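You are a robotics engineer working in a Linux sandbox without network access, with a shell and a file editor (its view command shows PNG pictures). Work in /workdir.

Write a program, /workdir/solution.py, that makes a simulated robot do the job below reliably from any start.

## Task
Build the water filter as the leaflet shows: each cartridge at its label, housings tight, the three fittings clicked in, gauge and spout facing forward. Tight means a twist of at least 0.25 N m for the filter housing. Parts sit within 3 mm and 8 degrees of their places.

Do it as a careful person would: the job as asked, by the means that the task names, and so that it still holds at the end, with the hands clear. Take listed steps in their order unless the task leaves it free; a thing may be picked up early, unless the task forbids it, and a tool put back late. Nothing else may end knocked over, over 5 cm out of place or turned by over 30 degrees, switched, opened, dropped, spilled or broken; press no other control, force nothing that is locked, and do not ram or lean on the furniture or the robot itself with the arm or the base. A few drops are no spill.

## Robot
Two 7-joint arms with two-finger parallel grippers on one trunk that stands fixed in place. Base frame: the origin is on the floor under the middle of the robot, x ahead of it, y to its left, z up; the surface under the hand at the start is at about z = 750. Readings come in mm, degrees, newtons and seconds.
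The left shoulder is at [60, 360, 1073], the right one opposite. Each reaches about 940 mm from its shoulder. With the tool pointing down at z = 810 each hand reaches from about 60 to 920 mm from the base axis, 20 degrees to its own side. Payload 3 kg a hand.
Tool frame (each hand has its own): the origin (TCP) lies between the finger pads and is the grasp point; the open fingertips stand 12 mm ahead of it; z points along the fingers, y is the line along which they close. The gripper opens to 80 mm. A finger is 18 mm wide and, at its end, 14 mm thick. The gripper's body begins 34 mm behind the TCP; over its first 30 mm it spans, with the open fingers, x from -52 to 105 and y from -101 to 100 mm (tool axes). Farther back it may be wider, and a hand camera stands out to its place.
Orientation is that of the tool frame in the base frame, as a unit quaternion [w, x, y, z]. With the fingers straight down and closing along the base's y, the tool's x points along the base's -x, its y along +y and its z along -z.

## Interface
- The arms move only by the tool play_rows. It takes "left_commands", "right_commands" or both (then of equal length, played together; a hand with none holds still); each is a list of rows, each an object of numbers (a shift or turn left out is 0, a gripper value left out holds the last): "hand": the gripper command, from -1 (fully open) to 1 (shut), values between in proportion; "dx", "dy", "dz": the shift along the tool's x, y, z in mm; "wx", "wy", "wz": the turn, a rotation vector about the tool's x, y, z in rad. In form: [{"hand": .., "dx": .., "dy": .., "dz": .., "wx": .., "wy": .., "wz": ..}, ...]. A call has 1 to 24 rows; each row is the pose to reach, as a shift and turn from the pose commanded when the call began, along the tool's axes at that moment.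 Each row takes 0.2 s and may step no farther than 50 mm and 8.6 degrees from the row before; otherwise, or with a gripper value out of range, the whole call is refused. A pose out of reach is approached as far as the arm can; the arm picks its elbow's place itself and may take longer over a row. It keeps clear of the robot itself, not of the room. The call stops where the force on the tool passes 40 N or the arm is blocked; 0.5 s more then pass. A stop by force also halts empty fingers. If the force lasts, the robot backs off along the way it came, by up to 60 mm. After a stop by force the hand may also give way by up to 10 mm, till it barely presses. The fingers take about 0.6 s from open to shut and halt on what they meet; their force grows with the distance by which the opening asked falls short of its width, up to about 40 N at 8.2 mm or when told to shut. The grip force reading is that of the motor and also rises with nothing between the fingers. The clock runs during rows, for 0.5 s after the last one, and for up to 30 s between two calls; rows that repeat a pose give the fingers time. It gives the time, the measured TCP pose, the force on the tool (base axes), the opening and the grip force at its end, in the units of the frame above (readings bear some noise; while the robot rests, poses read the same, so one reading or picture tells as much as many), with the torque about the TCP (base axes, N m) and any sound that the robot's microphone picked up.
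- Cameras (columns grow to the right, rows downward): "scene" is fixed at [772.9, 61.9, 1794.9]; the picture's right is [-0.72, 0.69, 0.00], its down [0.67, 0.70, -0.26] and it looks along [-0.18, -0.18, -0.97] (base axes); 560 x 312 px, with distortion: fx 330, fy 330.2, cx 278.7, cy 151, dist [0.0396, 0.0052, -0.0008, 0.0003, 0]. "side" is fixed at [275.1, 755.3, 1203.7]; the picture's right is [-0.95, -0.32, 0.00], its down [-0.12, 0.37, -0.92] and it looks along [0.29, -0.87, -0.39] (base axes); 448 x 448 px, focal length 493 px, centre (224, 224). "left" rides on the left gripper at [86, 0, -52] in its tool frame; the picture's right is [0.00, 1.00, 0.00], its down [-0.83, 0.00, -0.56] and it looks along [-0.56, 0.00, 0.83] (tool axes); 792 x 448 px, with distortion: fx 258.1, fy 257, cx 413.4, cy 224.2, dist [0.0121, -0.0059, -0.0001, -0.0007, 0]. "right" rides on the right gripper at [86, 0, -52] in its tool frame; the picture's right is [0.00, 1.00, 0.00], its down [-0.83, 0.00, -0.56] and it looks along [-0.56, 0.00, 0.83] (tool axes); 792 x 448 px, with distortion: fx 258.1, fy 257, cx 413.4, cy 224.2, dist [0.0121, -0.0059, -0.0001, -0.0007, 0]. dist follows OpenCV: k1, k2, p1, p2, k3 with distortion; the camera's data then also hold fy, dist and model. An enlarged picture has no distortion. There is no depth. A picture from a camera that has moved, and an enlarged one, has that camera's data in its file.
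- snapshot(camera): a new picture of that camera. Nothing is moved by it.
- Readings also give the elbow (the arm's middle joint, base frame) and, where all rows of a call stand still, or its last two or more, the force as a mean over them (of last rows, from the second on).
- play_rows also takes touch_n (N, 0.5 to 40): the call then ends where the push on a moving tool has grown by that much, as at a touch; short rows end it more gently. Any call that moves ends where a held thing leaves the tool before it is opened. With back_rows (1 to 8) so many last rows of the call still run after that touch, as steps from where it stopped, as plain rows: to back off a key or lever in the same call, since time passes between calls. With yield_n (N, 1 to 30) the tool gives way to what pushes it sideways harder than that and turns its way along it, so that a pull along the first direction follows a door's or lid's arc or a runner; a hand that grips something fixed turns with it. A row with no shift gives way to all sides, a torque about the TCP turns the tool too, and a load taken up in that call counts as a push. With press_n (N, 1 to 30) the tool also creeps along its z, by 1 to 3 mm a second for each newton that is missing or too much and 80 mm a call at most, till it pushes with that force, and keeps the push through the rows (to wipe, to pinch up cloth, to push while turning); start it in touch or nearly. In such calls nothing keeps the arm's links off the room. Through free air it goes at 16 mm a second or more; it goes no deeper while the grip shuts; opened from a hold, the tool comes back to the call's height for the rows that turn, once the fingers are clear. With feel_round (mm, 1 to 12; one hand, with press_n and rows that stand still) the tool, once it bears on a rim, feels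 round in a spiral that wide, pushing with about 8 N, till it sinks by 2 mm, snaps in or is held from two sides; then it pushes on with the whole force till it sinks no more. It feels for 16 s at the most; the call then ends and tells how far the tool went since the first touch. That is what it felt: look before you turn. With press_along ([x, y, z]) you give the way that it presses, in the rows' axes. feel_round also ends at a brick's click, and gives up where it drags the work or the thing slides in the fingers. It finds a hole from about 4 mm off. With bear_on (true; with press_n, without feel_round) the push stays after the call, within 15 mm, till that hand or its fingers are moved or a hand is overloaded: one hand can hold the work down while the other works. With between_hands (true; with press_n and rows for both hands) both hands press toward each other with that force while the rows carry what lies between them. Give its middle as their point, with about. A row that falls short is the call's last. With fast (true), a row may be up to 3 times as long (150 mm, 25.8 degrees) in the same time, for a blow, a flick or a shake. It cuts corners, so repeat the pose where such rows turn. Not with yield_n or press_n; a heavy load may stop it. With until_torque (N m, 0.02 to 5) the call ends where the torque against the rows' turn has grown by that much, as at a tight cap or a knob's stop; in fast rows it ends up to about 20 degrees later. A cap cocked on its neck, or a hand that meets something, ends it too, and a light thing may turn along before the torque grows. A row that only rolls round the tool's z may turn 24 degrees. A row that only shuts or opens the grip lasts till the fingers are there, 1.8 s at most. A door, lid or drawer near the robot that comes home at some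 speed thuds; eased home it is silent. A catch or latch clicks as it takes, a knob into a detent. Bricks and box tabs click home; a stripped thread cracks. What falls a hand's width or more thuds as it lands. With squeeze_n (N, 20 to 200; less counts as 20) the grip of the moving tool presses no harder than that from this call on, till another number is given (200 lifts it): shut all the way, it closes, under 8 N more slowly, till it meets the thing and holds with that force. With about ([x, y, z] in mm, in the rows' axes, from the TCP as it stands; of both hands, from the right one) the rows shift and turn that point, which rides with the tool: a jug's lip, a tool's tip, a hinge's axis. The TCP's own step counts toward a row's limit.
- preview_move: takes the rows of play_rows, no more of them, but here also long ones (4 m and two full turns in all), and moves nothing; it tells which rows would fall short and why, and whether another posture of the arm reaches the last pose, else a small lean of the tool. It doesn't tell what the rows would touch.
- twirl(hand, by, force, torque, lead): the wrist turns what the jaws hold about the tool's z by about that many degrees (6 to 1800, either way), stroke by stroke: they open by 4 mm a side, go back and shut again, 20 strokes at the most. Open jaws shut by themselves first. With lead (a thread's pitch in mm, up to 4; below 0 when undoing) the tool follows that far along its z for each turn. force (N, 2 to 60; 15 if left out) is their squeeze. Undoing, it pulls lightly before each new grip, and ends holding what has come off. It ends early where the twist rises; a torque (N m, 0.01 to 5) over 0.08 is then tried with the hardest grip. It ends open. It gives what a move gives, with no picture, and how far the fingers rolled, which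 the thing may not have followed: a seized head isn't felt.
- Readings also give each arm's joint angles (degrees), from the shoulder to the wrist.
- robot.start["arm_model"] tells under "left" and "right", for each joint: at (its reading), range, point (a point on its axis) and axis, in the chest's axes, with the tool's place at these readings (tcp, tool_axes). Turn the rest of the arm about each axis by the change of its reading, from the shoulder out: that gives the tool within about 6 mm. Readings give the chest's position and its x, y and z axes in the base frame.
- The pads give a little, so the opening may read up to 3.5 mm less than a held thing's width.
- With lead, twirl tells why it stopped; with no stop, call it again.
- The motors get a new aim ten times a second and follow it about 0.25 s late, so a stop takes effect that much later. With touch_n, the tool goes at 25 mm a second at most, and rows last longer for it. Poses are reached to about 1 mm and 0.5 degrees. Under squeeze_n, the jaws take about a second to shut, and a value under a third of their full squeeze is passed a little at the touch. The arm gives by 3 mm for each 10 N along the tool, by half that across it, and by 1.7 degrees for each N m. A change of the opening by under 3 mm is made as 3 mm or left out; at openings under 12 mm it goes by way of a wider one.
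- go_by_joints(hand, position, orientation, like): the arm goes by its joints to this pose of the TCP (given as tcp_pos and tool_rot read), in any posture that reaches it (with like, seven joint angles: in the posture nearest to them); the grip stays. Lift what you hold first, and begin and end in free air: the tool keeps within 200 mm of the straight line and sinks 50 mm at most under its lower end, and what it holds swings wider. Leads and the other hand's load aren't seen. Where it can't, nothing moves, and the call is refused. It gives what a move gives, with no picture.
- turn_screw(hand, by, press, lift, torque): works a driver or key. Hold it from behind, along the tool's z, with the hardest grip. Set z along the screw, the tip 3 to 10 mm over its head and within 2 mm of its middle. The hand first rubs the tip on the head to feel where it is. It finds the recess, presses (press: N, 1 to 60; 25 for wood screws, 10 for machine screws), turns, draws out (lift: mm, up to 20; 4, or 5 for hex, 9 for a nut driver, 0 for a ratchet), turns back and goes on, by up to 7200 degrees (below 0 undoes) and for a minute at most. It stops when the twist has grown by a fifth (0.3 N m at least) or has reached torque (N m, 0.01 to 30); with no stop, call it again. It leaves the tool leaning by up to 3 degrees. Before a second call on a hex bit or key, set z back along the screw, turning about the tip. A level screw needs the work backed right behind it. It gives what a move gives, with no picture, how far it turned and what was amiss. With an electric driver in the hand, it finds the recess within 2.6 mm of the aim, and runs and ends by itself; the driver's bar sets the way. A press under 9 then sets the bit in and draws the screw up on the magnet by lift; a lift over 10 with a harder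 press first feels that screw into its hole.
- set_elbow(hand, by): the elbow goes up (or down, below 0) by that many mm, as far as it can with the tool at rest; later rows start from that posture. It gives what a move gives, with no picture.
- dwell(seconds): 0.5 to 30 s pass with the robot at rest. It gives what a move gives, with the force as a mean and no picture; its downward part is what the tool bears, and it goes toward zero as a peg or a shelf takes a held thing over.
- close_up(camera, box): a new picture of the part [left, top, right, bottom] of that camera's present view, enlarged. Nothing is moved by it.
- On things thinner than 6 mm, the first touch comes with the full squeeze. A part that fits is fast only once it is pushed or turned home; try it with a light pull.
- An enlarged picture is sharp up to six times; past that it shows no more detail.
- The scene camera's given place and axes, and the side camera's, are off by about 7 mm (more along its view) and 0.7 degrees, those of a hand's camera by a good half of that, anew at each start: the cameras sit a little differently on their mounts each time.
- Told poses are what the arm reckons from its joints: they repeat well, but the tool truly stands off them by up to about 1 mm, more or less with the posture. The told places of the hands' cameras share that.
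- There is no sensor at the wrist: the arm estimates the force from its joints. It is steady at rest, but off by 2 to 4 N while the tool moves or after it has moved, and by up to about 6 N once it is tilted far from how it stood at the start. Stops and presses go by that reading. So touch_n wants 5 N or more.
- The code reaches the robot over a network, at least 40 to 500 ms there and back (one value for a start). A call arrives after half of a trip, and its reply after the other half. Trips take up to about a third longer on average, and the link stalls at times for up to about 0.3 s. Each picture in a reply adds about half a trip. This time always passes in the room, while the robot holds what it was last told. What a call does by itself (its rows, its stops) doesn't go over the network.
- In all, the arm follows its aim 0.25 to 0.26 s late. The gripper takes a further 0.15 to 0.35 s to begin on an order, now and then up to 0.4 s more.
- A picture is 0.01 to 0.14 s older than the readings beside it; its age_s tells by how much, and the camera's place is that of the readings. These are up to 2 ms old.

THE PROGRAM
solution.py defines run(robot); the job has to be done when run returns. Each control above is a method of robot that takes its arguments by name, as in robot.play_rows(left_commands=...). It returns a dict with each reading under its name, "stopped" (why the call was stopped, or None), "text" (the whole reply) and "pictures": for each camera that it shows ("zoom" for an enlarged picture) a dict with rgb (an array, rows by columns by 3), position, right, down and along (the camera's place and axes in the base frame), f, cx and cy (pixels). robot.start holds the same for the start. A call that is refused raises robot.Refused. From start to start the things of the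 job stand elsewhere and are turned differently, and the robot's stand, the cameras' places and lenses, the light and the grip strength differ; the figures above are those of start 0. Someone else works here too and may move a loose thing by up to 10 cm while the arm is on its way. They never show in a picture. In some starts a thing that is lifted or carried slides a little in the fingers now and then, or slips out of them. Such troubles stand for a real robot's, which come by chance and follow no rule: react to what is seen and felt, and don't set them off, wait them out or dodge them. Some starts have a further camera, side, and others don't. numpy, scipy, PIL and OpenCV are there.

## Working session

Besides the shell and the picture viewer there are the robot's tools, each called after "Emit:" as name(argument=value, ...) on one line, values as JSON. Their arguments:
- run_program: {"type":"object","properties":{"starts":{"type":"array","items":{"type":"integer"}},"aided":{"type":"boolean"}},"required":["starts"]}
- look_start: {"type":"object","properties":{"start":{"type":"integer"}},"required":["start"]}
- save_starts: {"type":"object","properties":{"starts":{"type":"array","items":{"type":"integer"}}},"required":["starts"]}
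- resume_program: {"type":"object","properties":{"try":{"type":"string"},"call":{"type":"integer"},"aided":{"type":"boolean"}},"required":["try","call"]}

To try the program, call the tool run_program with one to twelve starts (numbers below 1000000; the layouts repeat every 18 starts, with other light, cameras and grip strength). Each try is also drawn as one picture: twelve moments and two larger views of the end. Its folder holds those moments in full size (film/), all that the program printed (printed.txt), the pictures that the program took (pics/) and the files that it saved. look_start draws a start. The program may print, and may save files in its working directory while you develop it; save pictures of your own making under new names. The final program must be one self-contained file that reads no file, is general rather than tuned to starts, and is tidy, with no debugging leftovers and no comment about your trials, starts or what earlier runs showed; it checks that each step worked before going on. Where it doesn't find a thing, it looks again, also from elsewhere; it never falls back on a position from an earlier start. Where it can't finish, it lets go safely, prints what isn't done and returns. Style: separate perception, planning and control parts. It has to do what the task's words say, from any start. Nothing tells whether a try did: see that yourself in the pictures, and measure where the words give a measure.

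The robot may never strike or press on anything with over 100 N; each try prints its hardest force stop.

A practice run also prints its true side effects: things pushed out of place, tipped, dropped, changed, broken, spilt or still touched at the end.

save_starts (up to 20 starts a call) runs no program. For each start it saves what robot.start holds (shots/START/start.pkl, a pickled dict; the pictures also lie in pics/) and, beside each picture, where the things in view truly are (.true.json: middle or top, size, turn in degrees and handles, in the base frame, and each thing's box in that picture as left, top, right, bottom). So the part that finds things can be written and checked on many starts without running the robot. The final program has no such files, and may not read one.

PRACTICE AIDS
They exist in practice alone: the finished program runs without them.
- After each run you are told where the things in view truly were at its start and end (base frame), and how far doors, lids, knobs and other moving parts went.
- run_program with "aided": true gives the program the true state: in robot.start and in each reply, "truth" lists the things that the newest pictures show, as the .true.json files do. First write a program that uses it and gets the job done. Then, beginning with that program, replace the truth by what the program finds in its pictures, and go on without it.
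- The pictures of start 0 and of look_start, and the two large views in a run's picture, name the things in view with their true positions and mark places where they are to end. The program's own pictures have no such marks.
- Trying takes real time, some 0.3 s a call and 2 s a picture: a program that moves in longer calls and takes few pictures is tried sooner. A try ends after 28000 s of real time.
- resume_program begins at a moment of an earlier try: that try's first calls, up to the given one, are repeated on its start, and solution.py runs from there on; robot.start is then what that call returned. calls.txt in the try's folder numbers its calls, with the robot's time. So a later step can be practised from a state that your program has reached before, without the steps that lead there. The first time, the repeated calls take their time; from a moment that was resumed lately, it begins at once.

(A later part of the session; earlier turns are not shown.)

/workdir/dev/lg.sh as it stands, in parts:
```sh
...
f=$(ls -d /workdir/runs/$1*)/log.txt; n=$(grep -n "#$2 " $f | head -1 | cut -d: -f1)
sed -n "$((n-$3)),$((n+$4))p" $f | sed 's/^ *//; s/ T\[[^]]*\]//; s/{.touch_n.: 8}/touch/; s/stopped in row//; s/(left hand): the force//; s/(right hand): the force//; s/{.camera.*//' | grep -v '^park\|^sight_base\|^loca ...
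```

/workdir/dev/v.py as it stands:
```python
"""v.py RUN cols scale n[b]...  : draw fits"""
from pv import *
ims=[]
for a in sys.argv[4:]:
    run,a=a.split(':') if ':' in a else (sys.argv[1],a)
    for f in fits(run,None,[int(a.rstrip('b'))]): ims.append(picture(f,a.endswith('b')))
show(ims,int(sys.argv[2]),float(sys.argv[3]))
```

```bash
cd /workdir; sed -n 1036,1186p runs/022_start43/log.txt | sed 's/^ *//; s/{.touch_n.: 8}/touch/; s/stopped in row//; s/(left hand): the force//; s/(right hand): the force//; s/{.camera.*//' | grep -v '^park\|^sight_base\|^locate(\|in_reach\|preview\|= True' | cut -c1-210
```

```text
= Move(gauge[614.4, 314.5, 763.3] z[0.87, -0.5, -0.01] yaw-30 s1.00 left cost13.1 slant45 w37.5 pick[626.6 307.4 770.6 z[-0.618, 0.358, -0.7] yaw149.9] drop[468.6 186.2 801.0 z[-0.354, -0.612, -0.707] yaw60.0] 
carry_out(Move(gauge[614.4, 314.5, 763.3] z[0.87, -0.5, -0.01] yaw-30 s1.00 left cost13.1 slant45 w37.5 pick[626.6 307.4 770.6 z[-0.618, 0.358, -0.7] yaw149.9] drop[468.6 186.2 801.0 z[-0.354, -0.612, -0.707] y
aim(left, Move(gauge[614.4, 314.5, 763.3] z[0.87, -0.5, -0.01] yaw-30 s1.00 left cost13.1 slant45 w37.5 pick[626.6 307.4 770.6 z[-0.618, 0.358, -0.7] yaw149.9] drop[468.6 186.2 801.0 z[-0.354, -0.612, -0.707] y
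#483 t962 l 18r dx-16.46 dy-19.92 dz-67.18 wx-0.33 wy0.73 wz0.74  -> [648.7, 295.2, 869.7] F[-1.0, 0.2, 1.6] T[-0.11, -0.27, 0.12] w50.1 
#484 close_up pic85 
look_closely(gauge[614.4, 314.5, 763.3] z[0.87, -0.5, -0.01] yaw-30 s1.00)
= gauge[612.1, 314.7, 763.2] z[0.86, -0.51, -0.01] yaw-29 s0.81 | true [613.0, 314.0, 763.0] err [-0.9   0.68  0.2 ]
= [624.2 307.5 770.6 z[-0.613, 0.362, -0.702] yaw149.4]
pick_up(left, Move(gauge[612.1, 314.7, 763.2] z[0.86, -0.51, -0.01] yaw-29 s1.00 left cost13.1 slant45 w37.5 pick[626.6 307.4 770.6 z[-0.618, 0.358, -0.7] yaw149.9] drop[468.6 186.2 801.0 z[-0.354, -0.612, -0.7
#485 t964 l 1r dx1.33 dy-1.64 dz1.37 wx-0.01 wz0.00  -> [646.8, 294.1, 869.4] F[-1.5, 0.7, 1.6] T[-0.09, -0.31, 0.09] w50.1 
#486 t969 l 23r dx-53.24 dy-0.01 dz82.72 touch -> [628.0, 305.3, 773.0] F[0.0, 0.9, 1.5] T[-0.24, -0.17, 0.1] w50.1 
#487 t971 l 4r dx0.06 dy-0.13 dz4.58 touch -> [625.0, 306.9, 770.0] F[-0.3, 0.8, 1.9] T[-0.28, -0.2, -0.02] w50.1 
#488 t972 l 1r hand1.00  -> [625.0, 306.9, 770.0] F[-0.6, 0.8, 2.3] T[-0.26, -0.28, -0.05] w37.0 
#489 t974 l 4r dx11.43 dy0.13 dz-11.03 touch -> [625.1, 306.9, 786.2] F[0.0, 0.4, 1.6] T[-0.09, -0.14, -0.16] w37.0 
set_down(left, [464.9 179.7 756.0 z[0.0, 0.0, 1.0] yaw60.0], None)
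sight_target(left, [464.9 179.7 756.0 z[0.0, 0.0, 1.0] yaw60.0], None)
#490 t980 l 23r dx77.38 dy-179.42 dz10.06 wx0.09 wy-1.01 wz1.50  -> [480.6, 184.1, 834.7] F[-0.1, 2.3, -0.4] T[-0.16, -0.14, 0.14] w37.0 
#491 t981 l 4r dx-20.34 dy-14.18 dz19.58 wx-0.09 wy-0.12 wz0.27  -> [456.9, 163.2, 834.8] F[1.0, 2.5, -0.8] T[-0.12, -0.04, 0.11] w37.0 
#492 close_up pic86 
look_at_held(gauge, [26.3 -0.0 36.8 z[-0.704, 0.002, -0.71] yaw-0.1])
= [26.1 -0.6 35.6 z[-0.753, 0.021, -0.658] yaw-0.0] s0.76
#493 close_up pic87 
= [467.6 189.3 755.0 z[-0.0, 0.0, 1.0] yaw-0.0] s0.68
= [467.6 189.3 756.0 z[-0.0, 0.0, 1.0] yaw60.0]
#494 t984 l 3r dx26.26 dy-2.68 dz-26.05 wx-0.01 wy-0.07 wz0.01  -> [472.5, 197.3, 834.1] F[1.5, 1.0, -1.3] T[-0.08, 0.08, 0.03] w37.0 
#495 t986 l 11r dx29.85 dy-0.62 dz26.15 touch -> [473.4, 197.1, 811.4] F[1.7, 3.1, -0.1] T[-0.02, 0.06, 0.15] w37.0 STOP  7  
#496 t987 l 7r dx12.15 dy-0.51 dz11.33 touch -> [473.5, 197.1, 802.2] F[3.2, 3.9, -3.2] T[-0.05, -0.03, 0.2] w37.0 STOP  5  
#497 t989 l 5r dx5.15 dy-0.38 dz5.36 wy-0.01 touch -> [473.2, 196.7, 800.3] F[0.3, 2.3, 1.3] T[0.0, -0.09, 0.25] w37.0 STOP  5  
let_go(left, None)
#498 t991 l 1r hand-0.25  -> [472.0, 196.4, 800.2] F[1.2, 2.4, 0.3] T[-0.15, -0.03, 0.08] w49.9 
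#499 t992 l 3r dx-0.18 dy-0.60 dz-34.51 wy-0.00  -> [483.9, 219.0, 823.2] F[2.3, 2.4, 1.0] T[-0.06, 0.01, -0.03] w49.9 
STATE 499 t992 done 12
choose_move()
= Move(gauge[467.7, 189.3, 787.0] z[0.0, 0.0, 1.0] yaw60 s1.00 left cost4.3 slant15 w16 pick[467.7 189.3 806.0 z[0.224, -0.129, -0.966] yaw150.1] drop[679.4 156.3 833.8 z[-0.002, -0.256, -0.967] yaw89.7] GOAL)
carry_out(Move(gauge[467.7, 189.3, 787.0] z[0.0, 0.0, 1.0] yaw60 s1.00 left cost4.3 slant15 w16 pick[467.7 189.3 806.0 z[0.224, -0.129, -0.966] yaw150.1] drop[679.4 156.3 833.8 z[-0.002, -0.256, -0.967] yaw89.7
aim(left, Move(gauge[467.7, 189.3, 787.0] z[0.0, 0.0, 1.0] yaw60 s1.00 left cost4.3 slant15 w16 pick[467.7 189.3 806.0 z[0.224, -0.129, -0.966] yaw150.1] drop[679.4 156.3 833.8 z[-0.002, -0.256, -0.967] yaw89.7
#502 t998 l 23r dx-69.49 dy-6.02 dz-13.51 wx-0.83 wy0.49 wz-1.36  -> [459.8, 192.9, 884.8] F[1.1, -0.3, -0.9] T[0.22, -0.04, 0.11] w49.9 
#503 t999 l 1r hand0.25  -> [459.8, 192.6, 884.7] F[1.3, -0.4, -0.6] T[0.27, -0.03, 0.1] w29.9 
#504 close_up pic88 
look_closely(gauge[467.7, 189.3, 787.0] z[0.0, 0.0, 1.0] yaw60 s1.00)
= gauge[466.0, 192.4, 790.8] z[-0.15, 0.08, 0.99] yaw60 s0.60 | true [470.0, 190.0, 787.0] err [-3.99  2.36  3.83]
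STATE 504 t999 done 12
choose_move()
= Move(gauge[466.0, 192.4, 790.8] z[-0.15, 0.08, 0.99] yaw60 s1.00 left cost5.2 slant15 w16 pick[463.3 193.9 809.6 z[0.361, -0.206, -0.91] yaw149.6] drop[679.4 156.3 833.8 z[-0.002, -0.256, -0.967] yaw89.7] GOA
carry_out(Move(gauge[466.0, 192.4, 790.8] z[-0.15, 0.08, 0.99] yaw60 s1.00 left cost5.2 slant15 w16 pick[463.3 193.9 809.6 z[0.361, -0.206, -0.91] yaw149.6] drop[679.4 156.3 833.8 z[-0.002, -0.256, -0.967] yaw8
aim(left, Move(gauge[466.0, 192.4, 790.8] z[-0.15, 0.08, 0.99] yaw60 s1.00 left cost5.2 slant15 w16 pick[463.3 193.9 809.6 z[0.361, -0.206, -0.91] yaw149.6] drop[679.4 156.3 833.8 z[-0.002, -0.256, -0.967] yaw8
#507 t1002 l 2r dx10.48 dy1.99 dz-4.30 wy-0.17 wz0.01  -> [451.7, 199.9, 886.2] F[2.3, -0.1, -1.1] T[0.12, 0.03, -0.04] w29.9 
#508 close_up pic89 
look_closely(gauge[466.0, 192.4, 790.8] z[-0.15, 0.08, 0.99] yaw60 s1.00)
= gauge[461.5, 194.8, 794.0] z[-0.24, 0.13, 0.96] yaw60 s0.71 | true [470.0, 190.0, 787.0] err [-8.49  4.8   7.05]
STATE 508 t1002 done 12
choose_move()
= Move(gauge[461.5, 194.8, 794.0] z[-0.24, 0.13, 0.96] yaw60 s1.00 left cost5.7 slant15 w16 pick[457.0 197.3 812.3 z[0.443, -0.252, -0.86] yaw149.7] drop[679.4 156.3 833.8 z[-0.002, -0.256, -0.967] yaw89.7] GOA
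carry_out(Move(gauge[461.5, 194.8, 794.0] z[-0.24, 0.13, 0.96] yaw60 s1.00 left cost5.7 slant15 w16 pick[457.0 197.3 812.3 z[0.443, -0.252, -0.86] yaw149.7] drop[679.4 156.3 833.8 z[-0.002, -0.256, -0.967] yaw8
aim(left, Move(gauge[461.5, 194.8, 794.0] z[-0.24, 0.13, 0.96] yaw60 s1.00 left cost5.7 slant15 w16 pick[457.0 197.3 812.3 z[0.443, -0.252, -0.86] yaw149.7] drop[679.4 156.3 833.8 z[-0.002, -0.256, -0.967] yaw8
#511 t1007 l 1r dx9.10 dy-0.28 dz-5.25 wy-0.11  -> [442.3, 204.8, 887.3] F[3.1, -0.2, -1.2] T[0.17, 0.05, -0.19] w29.9 
#512 close_up pic90 
look_closely(gauge[461.5, 194.8, 794.0] z[-0.24, 0.13, 0.96] yaw60 s1.00)
= gauge[465.7, 193.0, 793.8] z[-0.18, 0.12, 0.98] yaw61 s0.54 | true [470.0, 190.0, 787.0] err [-4.32  2.98  6.83]
STATE 512 t1007 done 12
choose_move()
= Move(gauge[465.7, 193.0, 793.8] z[-0.18, 0.12, 0.98] yaw61 s1.00 left cost5.3 slant15 w16 pick[462.2 195.2 812.4 z[0.4, -0.234, -0.886] yaw151.2] drop[679.4 156.3 833.8 z[-0.002, -0.256, -0.967] yaw89.7] GOAL
carry_out(Move(gauge[465.7, 193.0, 793.8] z[-0.18, 0.12, 0.98] yaw61 s1.00 left cost5.3 slant15 w16 pick[462.2 195.2 812.4 z[0.4, -0.234, -0.886] yaw151.2] drop[679.4 156.3 833.8 z[-0.002, -0.256, -0.967] yaw89
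aim(left, Move(gauge[465.7, 193.0, 793.8] z[-0.18, 0.12, 0.98] yaw61 s1.00 left cost5.3 slant15 w16 pick[462.2 195.2 812.4 z[0.4, -0.234, -0.886] yaw151.2] drop[679.4 156.3 833.8 z[-0.002, -0.256, -0.967] yaw89
#515 t1009 l 1r dx-6.56 dy1.09 dz2.89 wx0.01 wy0.06 wz-0.03  -> [449.0, 202.1, 887.7] F[1.2, -1.0, -2.6] T[0.03, -0.17, -0.04] w29.9 
#516 close_up pic91 
look_closely(gauge[465.7, 193.0, 793.8] z[-0.18, 0.12, 0.98] yaw61 s1.00)
= gauge[460.0, 195.5, 795.1] z[-0.27, 0.15, 0.95] yaw60 s0.72 | true [470.0, 190.0, 787.0] err [-9.99  5.49  8.08]
STATE 516 t1009 done 12
choose_move()
= Move(gauge[460.0, 195.5, 795.1] z[-0.27, 0.15, 0.95] yaw60 s1.00 left cost5.9 slant15 w16 pick[454.9 198.3 813.1 z[0.474, -0.269, -0.838] yaw149.6] drop[679.4 156.3 833.8 z[-0.002, -0.256, -0.967] yaw89.7] GO
carry_out(Move(gauge[460.0, 195.5, 795.1] z[-0.27, 0.15, 0.95] yaw60 s1.00 left cost5.9 slant15 w16 pick[454.9 198.3 813.1 z[0.474, -0.269, -0.838] yaw149.6] drop[679.4 156.3 833.8 z[-0.002, -0.256, -0.967] yaw
aim(left, Move(gauge[460.0, 195.5, 795.1] z[-0.27, 0.15, 0.95] yaw60 s1.00 left cost5.9 slant15 w16 pick[454.9 198.3 813.1 z[0.474, -0.269, -0.838] yaw149.6] drop[679.4 156.3 833.8 z[-0.002, -0.256, -0.967] yaw
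#519 t1012 l 1r dx9.94 dy-0.90 dz-4.27 wx-0.01 wy-0.10 wz0.02  -> [439.6, 206.5, 887.8] F[2.6, -1.2, -0.2] T[0.1, 0.07, 0.19] w29.9 
#520 close_up pic92 
look_closely(gauge[460.0, 195.5, 795.1] z[-0.27, 0.15, 0.95] yaw60 s1.00)
= gauge[457.8, 197.0, 795.6] z[-0.32, 0.18, 0.93] yaw60 s0.71 | true [470.0, 190.0, 787.0] err [-12.15   7.04   8.56]
= [451.7 200.4 813.2 z[0.517, -0.294, -0.804] yaw149.2]
pick_up(left, Move(gauge[457.8, 197.0, 795.6] z[-0.32, 0.18, 0.93] yaw60 s1.00 left cost5.9 slant15 w16 pick[454.9 198.3 813.1 z[0.474, -0.269, -0.838] yaw149.6] drop[679.4 156.3 833.8 z[-0.002, -0.256, -0.967]
#521 t1013 l 1r dx4.46 dy0.22 dz-3.49 wy-0.06 wz0.01  -> [434.9, 209.5, 887.4] F[3.3, 0.5, -1.8] T[0.01, 0.11, -0.05] w29.9 
#522 t1018 l 20r dx27.84 dy-0.40 dz72.47 touch -> [452.8, 199.7, 812.9] F[2.0, -0.5, -2.4] T[0.19, -0.01, 0.1] w29.9 
#523 t1019 l 1r hand1.00  -> [452.7, 199.7, 812.9] F[1.9, -0.7, -2.5] T[0.19, 0.02, 0.11] w15.2 
#524 t1021 l 4r dx-9.46 dy0.27 dz-12.92 touch -> [452.8, 199.9, 828.5] F[2.5, -0.3, -2.7] T[0.22, 0.19, -0.09] w15.2 
set_down(left, [679.4 156.5 783.8 z[0.001, -0.003, 1.0] yaw-0.3], Goal(gauge y140 open 0))
sight_target(left, [679.4 156.5 783.8 z[0.001, -0.003, 1.0] yaw-0.3], Goal(gauge y140 open 0))
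#525 t1026 l 21r dx-257.99 dy56.70 dz39.95 wx0.46 wy0.34 wz0.94  -> [680.4, 130.2, 949.5] F[0.7, 0.1, 0.2] T[0.06, -0.02, 0.14] w15.2 
#526 close_up pic93 
look_at_held(gauge, [12.8 0.0 48.4 z[-0.257, -0.004, -0.966] yaw90.0])
= [15.1 0.2 59.6 z[-0.516, -0.007, -0.857] yaw90.1] s0.81
#527 close_up pic94 
= [656.2 16.3 781.1 z[-0.0, -0.003, 1.0] yaw-0.1] s0.70
= [676.3 156.5 783.6 z[-0.0, -0.003, 1.0] yaw-0.1]
#528 t1028 l 3r dx41.31 dy-3.17 dz-10.81 wy-0.28  -> [676.9, 172.7, 950.3] F[0.3, 1.5, -0.6] T[-0.14, -0.07, -0.03] w15.2 
#529 t1033 l 23r dx54.33 dy0.71 dz90.58 touch -> [677.3, 173.2, 853.2] F[0.7, 0.9, 0.0] T[0.08, 0.12, 0.09] w15.2 STOP  23 
#530 t1035 l 7r dx7.65 dy0.20 dz13.09 wx0.00 touch -> [678.0, 173.3, 853.2] F[1.4, 1.2, 0.9] T[0.0, 0.11, -0.01] w15.2 STOP  3  
feel_round()
#531 t1041 l 4r  {'press_n': 10, 'feel_round': 4, 'press_along': [0.5100527280834531, 0.009413872464822948, 0.8600916192940397]} -> [677.4, 170.3, 842.6] F[1.3, 1.7, -1.5] T[-0.26, 0.09, 0.15] w15.2 STOP  4 (le
#532 t1043 l 3r dx2.43 dy0.02 dz3.86 touch -> [677.5, 170.9, 842.0] F[0.9, 2.1, -1.8] T[-0.18, 0.16, 0.09] w15.2 STOP  3  
push_down()
#533 t1044 l 2r dx1.08 dy0.01 dz1.69  -> [677.3, 170.8, 842.0] F[0.2, 1.9, 2.5] T[-0.24, 0.21, 0.03] w15.2 
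#534 t1045 l 2r dx1.08 dy0.01 dz1.69  -> [677.5, 171.0, 841.7] F[-0.5, 2.6, 6.1] T[-0.33, 0.3, -0.04] w15.2 
#535 t1046 l 2r dx1.08 dy0.01 dz1.69  -> [677.6, 171.1, 841.1] F[-0.4, 3.4, 7.6] T[-0.29, 0.31, -0.02] w15.2 
#536 t1047 l 2r dx1.08 dy0.01 dz1.69  -> [677.7, 171.4, 840.7] F[-1.4, 4.1, 12.1] T[-0.35, 0.33, -0.04] w15.2 
#537 t1049 l 2r dx1.08 dy0.01 dz1.69  -> [677.5, 173.3, 839.3] F[-3.7, 6.7, 13.0] T[-0.21, 0.21, -0.03] w15.2  heard: snap
#538 t1050 l 1r dx-3.93 dy-0.03 dz-6.15  -> [677.5, 173.2, 839.4] F[1.7, 6.5, -1.2] T[-0.09, 0.1, -0.02] w15.2 
let_go(left, Goal(gauge y140 open 0))
#539 t1051 l 1r hand0.25  -> [677.5, 173.2, 839.4] F[0.7, 1.2, 0.0] T[-0.07, 0.1, 0.03] w30.1 
#540 t1052 l 3r dx0.34 dy-0.05 dz-34.58  -> [677.2, 189.3, 869.3] F[1.3, 0.1, -0.8] T[-0.02, 0.04, -0.1] w30.1 
STATE 540 t1052 done 13
choose_move()
= Move(connector[492.4, 154.8, 764.9] z[-0.99, 0.11, -0.02] yaw-6 s0.68 left cost15.2 slant90 w15.8 pick[501.3 153.8 770.1 z[0.021, -0.002, -1.0] yaw173.8] drop[614.3 306.5 768.5 z[-0.0, -0.035, -0.999] yaw90.0
```

```bash
cd /workdir/dev; python v.py 022_start43 3 0.62 504b 504 508 520 492 526
```

```text
(no output)
```

View /workdir/pics/a.png

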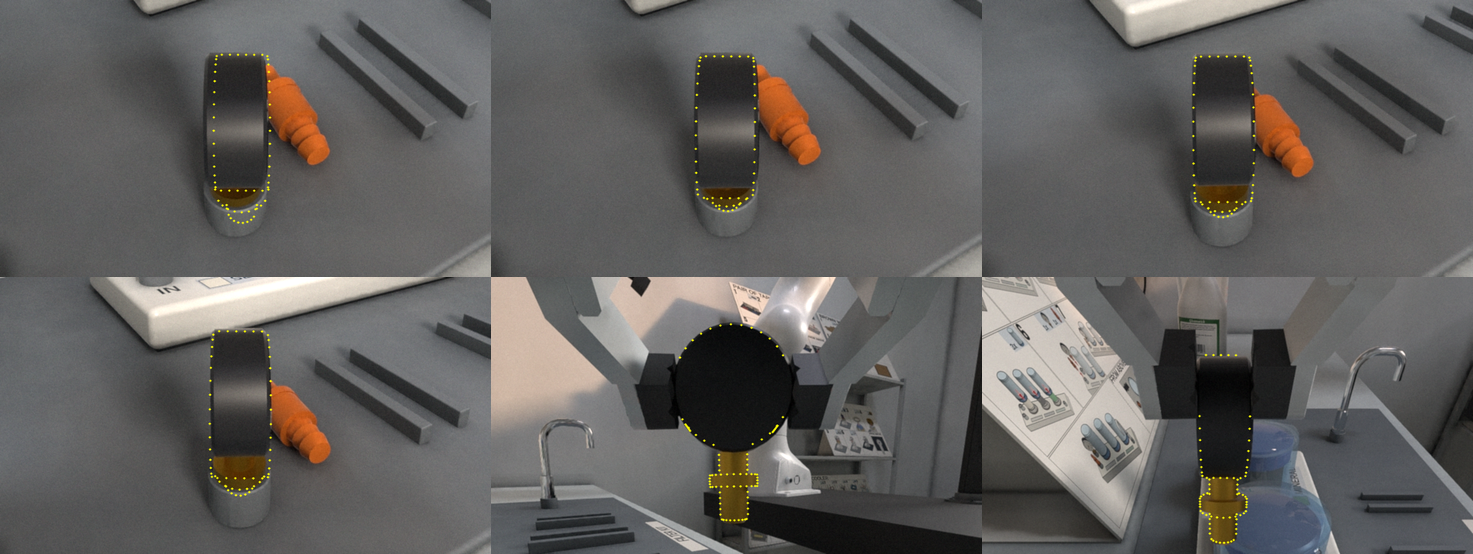

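```bash
cd /workdir; f() { sed -n $2p runs/022_start$1/log.txt | sed 's/^ *//; s/{.touch_n.: 8}/touch/; s/stopped in row//; s/(left hand): the force//; s/(right hand): the force//; s/{.camera.*//; s/{.press_n.*]}//' | grep -v '^park\|^sight_base\|^locate(\|in_reach\|preview\|= True' | cut -c1-${3:-210}; }; f 43 1262,1328 330; grep -n "true" runs/022_start43/printed.txt | head -3; cat runs/022_start43/printed.txt | tail -30 | cut -c1-400
```

```text
#576 t1127 l 23r dx-1.25 dy28.29 dz-66.34 wx0.61 wy0.60 wz-1.46  -> [715.7, 347.7, 869.3] F[1.9, 0.6, -1.1] T[-0.16, 0.01, -0.26] w55.2 
#577 t1128 l 1r hand0.30  -> [715.5, 347.6, 869.4] F[1.3, 1.7, -1.0] T[-0.24, -0.01, -0.18] w28.1 
#578 close_up pic99 
look_closely(connector[714.6, 315.9, 763.2] z[-0.0, 1.0, -0.03] yaw-90 s1.00)
= connector[712.3, 316.2, 763.2] z[-0.02, 1.0, -0.04] yaw-89 s0.80 | true [713.0, 315.0, 763.0] err [-0.7   1.18  0.2 ]
= [712.1 323.4 770.4 z[0.016, -0.732, -0.681] yaw-88.6]
pick_up(left, Move(connector[712.3, 316.2, 763.2] z[-0.02, 1.0, -0.04] yaw-89 s1.00 left cost9.4 slant45 w15.5 pick[714.6 323.1 770.4 z[0.0, -0.731, -0.682] yaw-90.0] drop[619.7 163.5 813.6 z[0.241, -0.662, -0.709] yaw109.8] GOAL), [712.1 323.4 770.4 z[0.016, -0.732, -0.681] yaw-88.6])
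#579 t1130 l 1r dx-0.27 dy3.07 dz-0.28 wx0.02 wz-0.01  -> [712.8, 348.2, 869.0] F[1.9, 1.4, 0.0] T[-0.08, 0.1, -0.2] w28.1 
#580 t1135 l 23r dx-55.04 dz81.71 touch -> [713.0, 325.7, 773.6] F[2.3, 1.6, -0.8] T[-0.22, 0.07, -0.09] w28.1 
#581 t1137 l 4r dx-0.10 dz4.77 touch -> [713.6, 322.4, 770.2] F[2.7, 1.1, -0.8] T[-0.13, 0.02, -0.24] w28.1 
#582 t1138 l 1r hand1.00  -> [713.6, 322.5, 770.1] F[2.6, 1.1, -0.9] T[-0.19, 0.02, -0.23] w14.7 
#583 t1140 l 4r dx11.70 dy-0.27 dz-10.88 touch -> [713.2, 322.9, 786.4] F[1.1, 2.9, -1.2] T[-0.24, -0.03, -0.1] w14.7 
set_down(left, [622.3 156.5 783.5 z[-0.0, -0.003, 1.0] yaw-70.1], Goal(connector y140 open 0))
sight_target(left, [622.3 156.5 783.5 z[-0.0, -0.003, 1.0] yaw-70.1], Goal(connector y140 open 0))
#584 t1145 l 23r dx174.47 dy51.58 dz-16.43 wx0.06 wy-0.15 wz1.70  -> [664.5, 215.3, 925.6] F[1.9, 1.9, -1.5] T[-0.13, 0.15, -0.31] w14.7 
#585 t1149 l 16r dx43.38 dy-32.58 dz75.13 wx-0.09 wy-0.06 wz1.22  -> [629.6, 139.0, 886.4] F[0.6, 2.3, -1.6] T[-0.39, -0.07, -0.15] w14.7 
#586 close_up pic100 
look_at_held(connector, [15.8 0.0 26.6 z[-0.703, 0.003, -0.711] yaw179.9])
= [16.0 -0.2 26.2 z[-0.726, 0.005, -0.688] yaw179.9] s0.65
#587 close_up pic101 
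= [656.5 16.0 781.0 z[-0.0, -0.002, 1.0] yaw0.1] s0.65
= [622.2 156.1 783.2 z[-0.0, -0.002, 1.0] yaw-69.9]
#588 t1151 l 2r dx18.25 dy-0.23 dz-17.51 wx-0.00 wy-0.03  -> [620.1, 162.9, 886.1] F[2.9, 0.3, -0.9] T[-0.03, 0.23, -0.2] w14.7 
#589 t1155 l 19r dx56.51 dy-0.45 dz53.79 touch -> [620.1, 162.5, 822.7] F[2.7, 1.9, 0.0] T[0.11, 0.02, -0.22] w14.7 STOP  15 
#590 t1157 l 6r dx10.40 dy0.19 dz9.73 touch -> [620.3, 162.5, 817.7] F[2.1, 1.9, -2.0] T[-0.04, 0.16, -0.06] w14.7 STOP  4  
#591 t1158 l 5r dx6.76 dy0.04 dz6.30 wy-0.00 touch -> [620.3, 162.6, 817.7] F[1.3, 2.0, -1.0] T[-0.08, 0.12, -0.02] w14.7 STOP  3  
feel_round()
#592 t1163 l 4r   -> [619.0, 163.8, 817.4] F[2.6, 2.6, -0.7] T[-0.19, 0.09, -0.21] w15.0 STOP  4 (left hand): it sank an
#593 t1164 l 5r dx6.54 dy-0.18 dz6.09 touch -> [619.0, 163.8, 817.4] F[2.1, 2.4, -0.7] T[-0.17, 0.05, -0.15] w15.0 STOP  3  
sight_target(left, [622.2 156.1 783.2 z[-0.0, -0.002, 1.0] yaw-69.9], Goal(connector y140 open 0))
#594 t1168 l 12r dx-68.59 dy2.16 dz-27.58 wx0.01 wy0.01 wz-0.01  -> [628.6, 138.7, 886.4] F[2.2, 2.1, -1.7] T[-0.2, 0.02, -0.11] w15.0 
#595 close_up pic102 
look_at_held(connector, [16.0 -0.2 26.2 z[-0.726, 0.005, -0.688] yaw179.9])
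= [15.4 0.2 26.5 z[-0.716, -0.015, -0.698] yaw-179.0] s0.66
#596 close_up pic103 
= [656.6 15.7 781.0 z[-0.0, -0.001, 1.0] yaw0.0] s0.68
= [622.4 155.9 783.1 z[-0.0, -0.001, 1.0] yaw-70.0]
#597 t1170 l 2r dx17.43 dy0.53 dz-18.00 wx0.01 wy0.01 wz-0.02  -> [620.9, 162.8, 885.6] F[1.9, 1.9, -0.9] T[-0.05, 0.03, -0.26] w14.7 
#598 t1174 l 19r dx55.62 dy1.02 dz54.33 touch -> [620.2, 163.3, 822.9] F[0.9, 1.5, -0.7] T[-0.12, 0.11, -0.35] w14.7 STOP  15 
#599 t1175 l 6r dx9.96 dy0.43 dz10.71 touch -> [620.5, 163.1, 817.8] F[-1.2, 3.1, 1.3] T[-0.03, 0.18, -0.19] w14.7 STOP  4  
#600 t1176 l 5r dx6.51 dy0.15 dz6.94 touch -> [620.8, 162.8, 817.8] F[0.0, 2.2, 1.9] T[-0.04, 0.3, -0.3] w14.7 STOP  3  
feel_round()
#601 t1193 l 4r   -> [618.5, 167.7, 816.7] F[3.9, 0.6, 4.4] T[-0.21, -0.1, -0.06] w14.7 
#602 t1194 l 5r dx6.82 dy-0.05 dz5.07 wx-0.01 wy-0.01 wz-0.00 touch -> [618.6, 167.6, 816.7] F[2.2, 0.1, -0.8] T[-0.12, 0.03, -0.15] w14.7 STOP  2  
sight_target(left, [622.4 155.9 783.1 z[-0.0, -0.001, 1.0] yaw-70.0], Goal(connector y140 open 0))
#603 t1198 l 12r dx-71.90 dy-1.46 dz-24.20 wx0.03 wy0.04 wz0.02  -> [629.1, 140.9, 886.2] F[1.9, 0.2, -1.1] T[0.13, 0.04, -0.22] w14.7 
#604 close_up pic104 
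look_at_held(connector, [15.4 0.2 26.5 z[-0.716, -0.015, -0.698] yaw-179.0])
= [12.7 -0.1 27.7 z[-0.659, -0.004, -0.752] yaw-179.4] s0.71
#605 close_up pic105 
= [656.5 15.7 781.1 z[-0.0, -0.0, 1.0] yaw0.1] s0.67
= [622.2 155.9 783.1 z[-0.0, -0.0, 1.0] yaw-69.9]
#606 t1200 l 2r dx17.35 dy-0.40 dz-17.64 wx-0.00 wy0.08 wz0.01  -> [620.0, 162.8, 886.6] F[1.9, 0.8, -0.8] T[0.06, -0.04, -0.11] w14.7 
#607 t1204 l 20r dx51.49 dy0.66 dz58.87 touch -> [619.3, 162.4, 823.6] F[2.7, 1.9, -1.2] T[-0.18, 0.28, -0.09] w14.7 STOP  15 
#608 t1205 l 7r dx10.44 dy1.44 dz11.50 wz0.01 touch -> [619.6, 163.9, 822.3] F[0.1, 1.4, -0.1] T[-0.17, 0.21, 0.02] w14.7 STOP  3  
#609 t1206 l 6r dx8.62 dy0.46 dz11.38 wx0.00 touch -> [620.1, 163.8, 822.2] F[-0.8, 1.1, 0.4] T[-0.13, 0.3, 0.0] w14.7 STOP  3  
feel_round()
#610 t1214 l 4r   -> [620.8, 164.0, 817.4] F[1.2, 0.5, 0.6] T[-0.05, 0.1, -0.03] w14.7 STOP  4 (left hand): it sank an
#611 t1215 l 5r dx6.23 dy0.09 dz6.97 touch -> [620.8, 164.0, 817.4] F[2.4, 1.8, -0.4] T[-0.15, 0.06, -0.07] w14.7 STOP  3  
PRINT Setback: the connector does not go into its place.
make_safe()
#236 t443 Setback: the fingers met something beside the housing.
#611 t1215 Setback: the connector does not go into its place.
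#670 t1367 Setback: the connector does not go into its place.
#727 t1519 Setback: the connector does not go into its place.
#736 t1541 dev stop
calls 736 pics 132 t 1541 cpu 165
```

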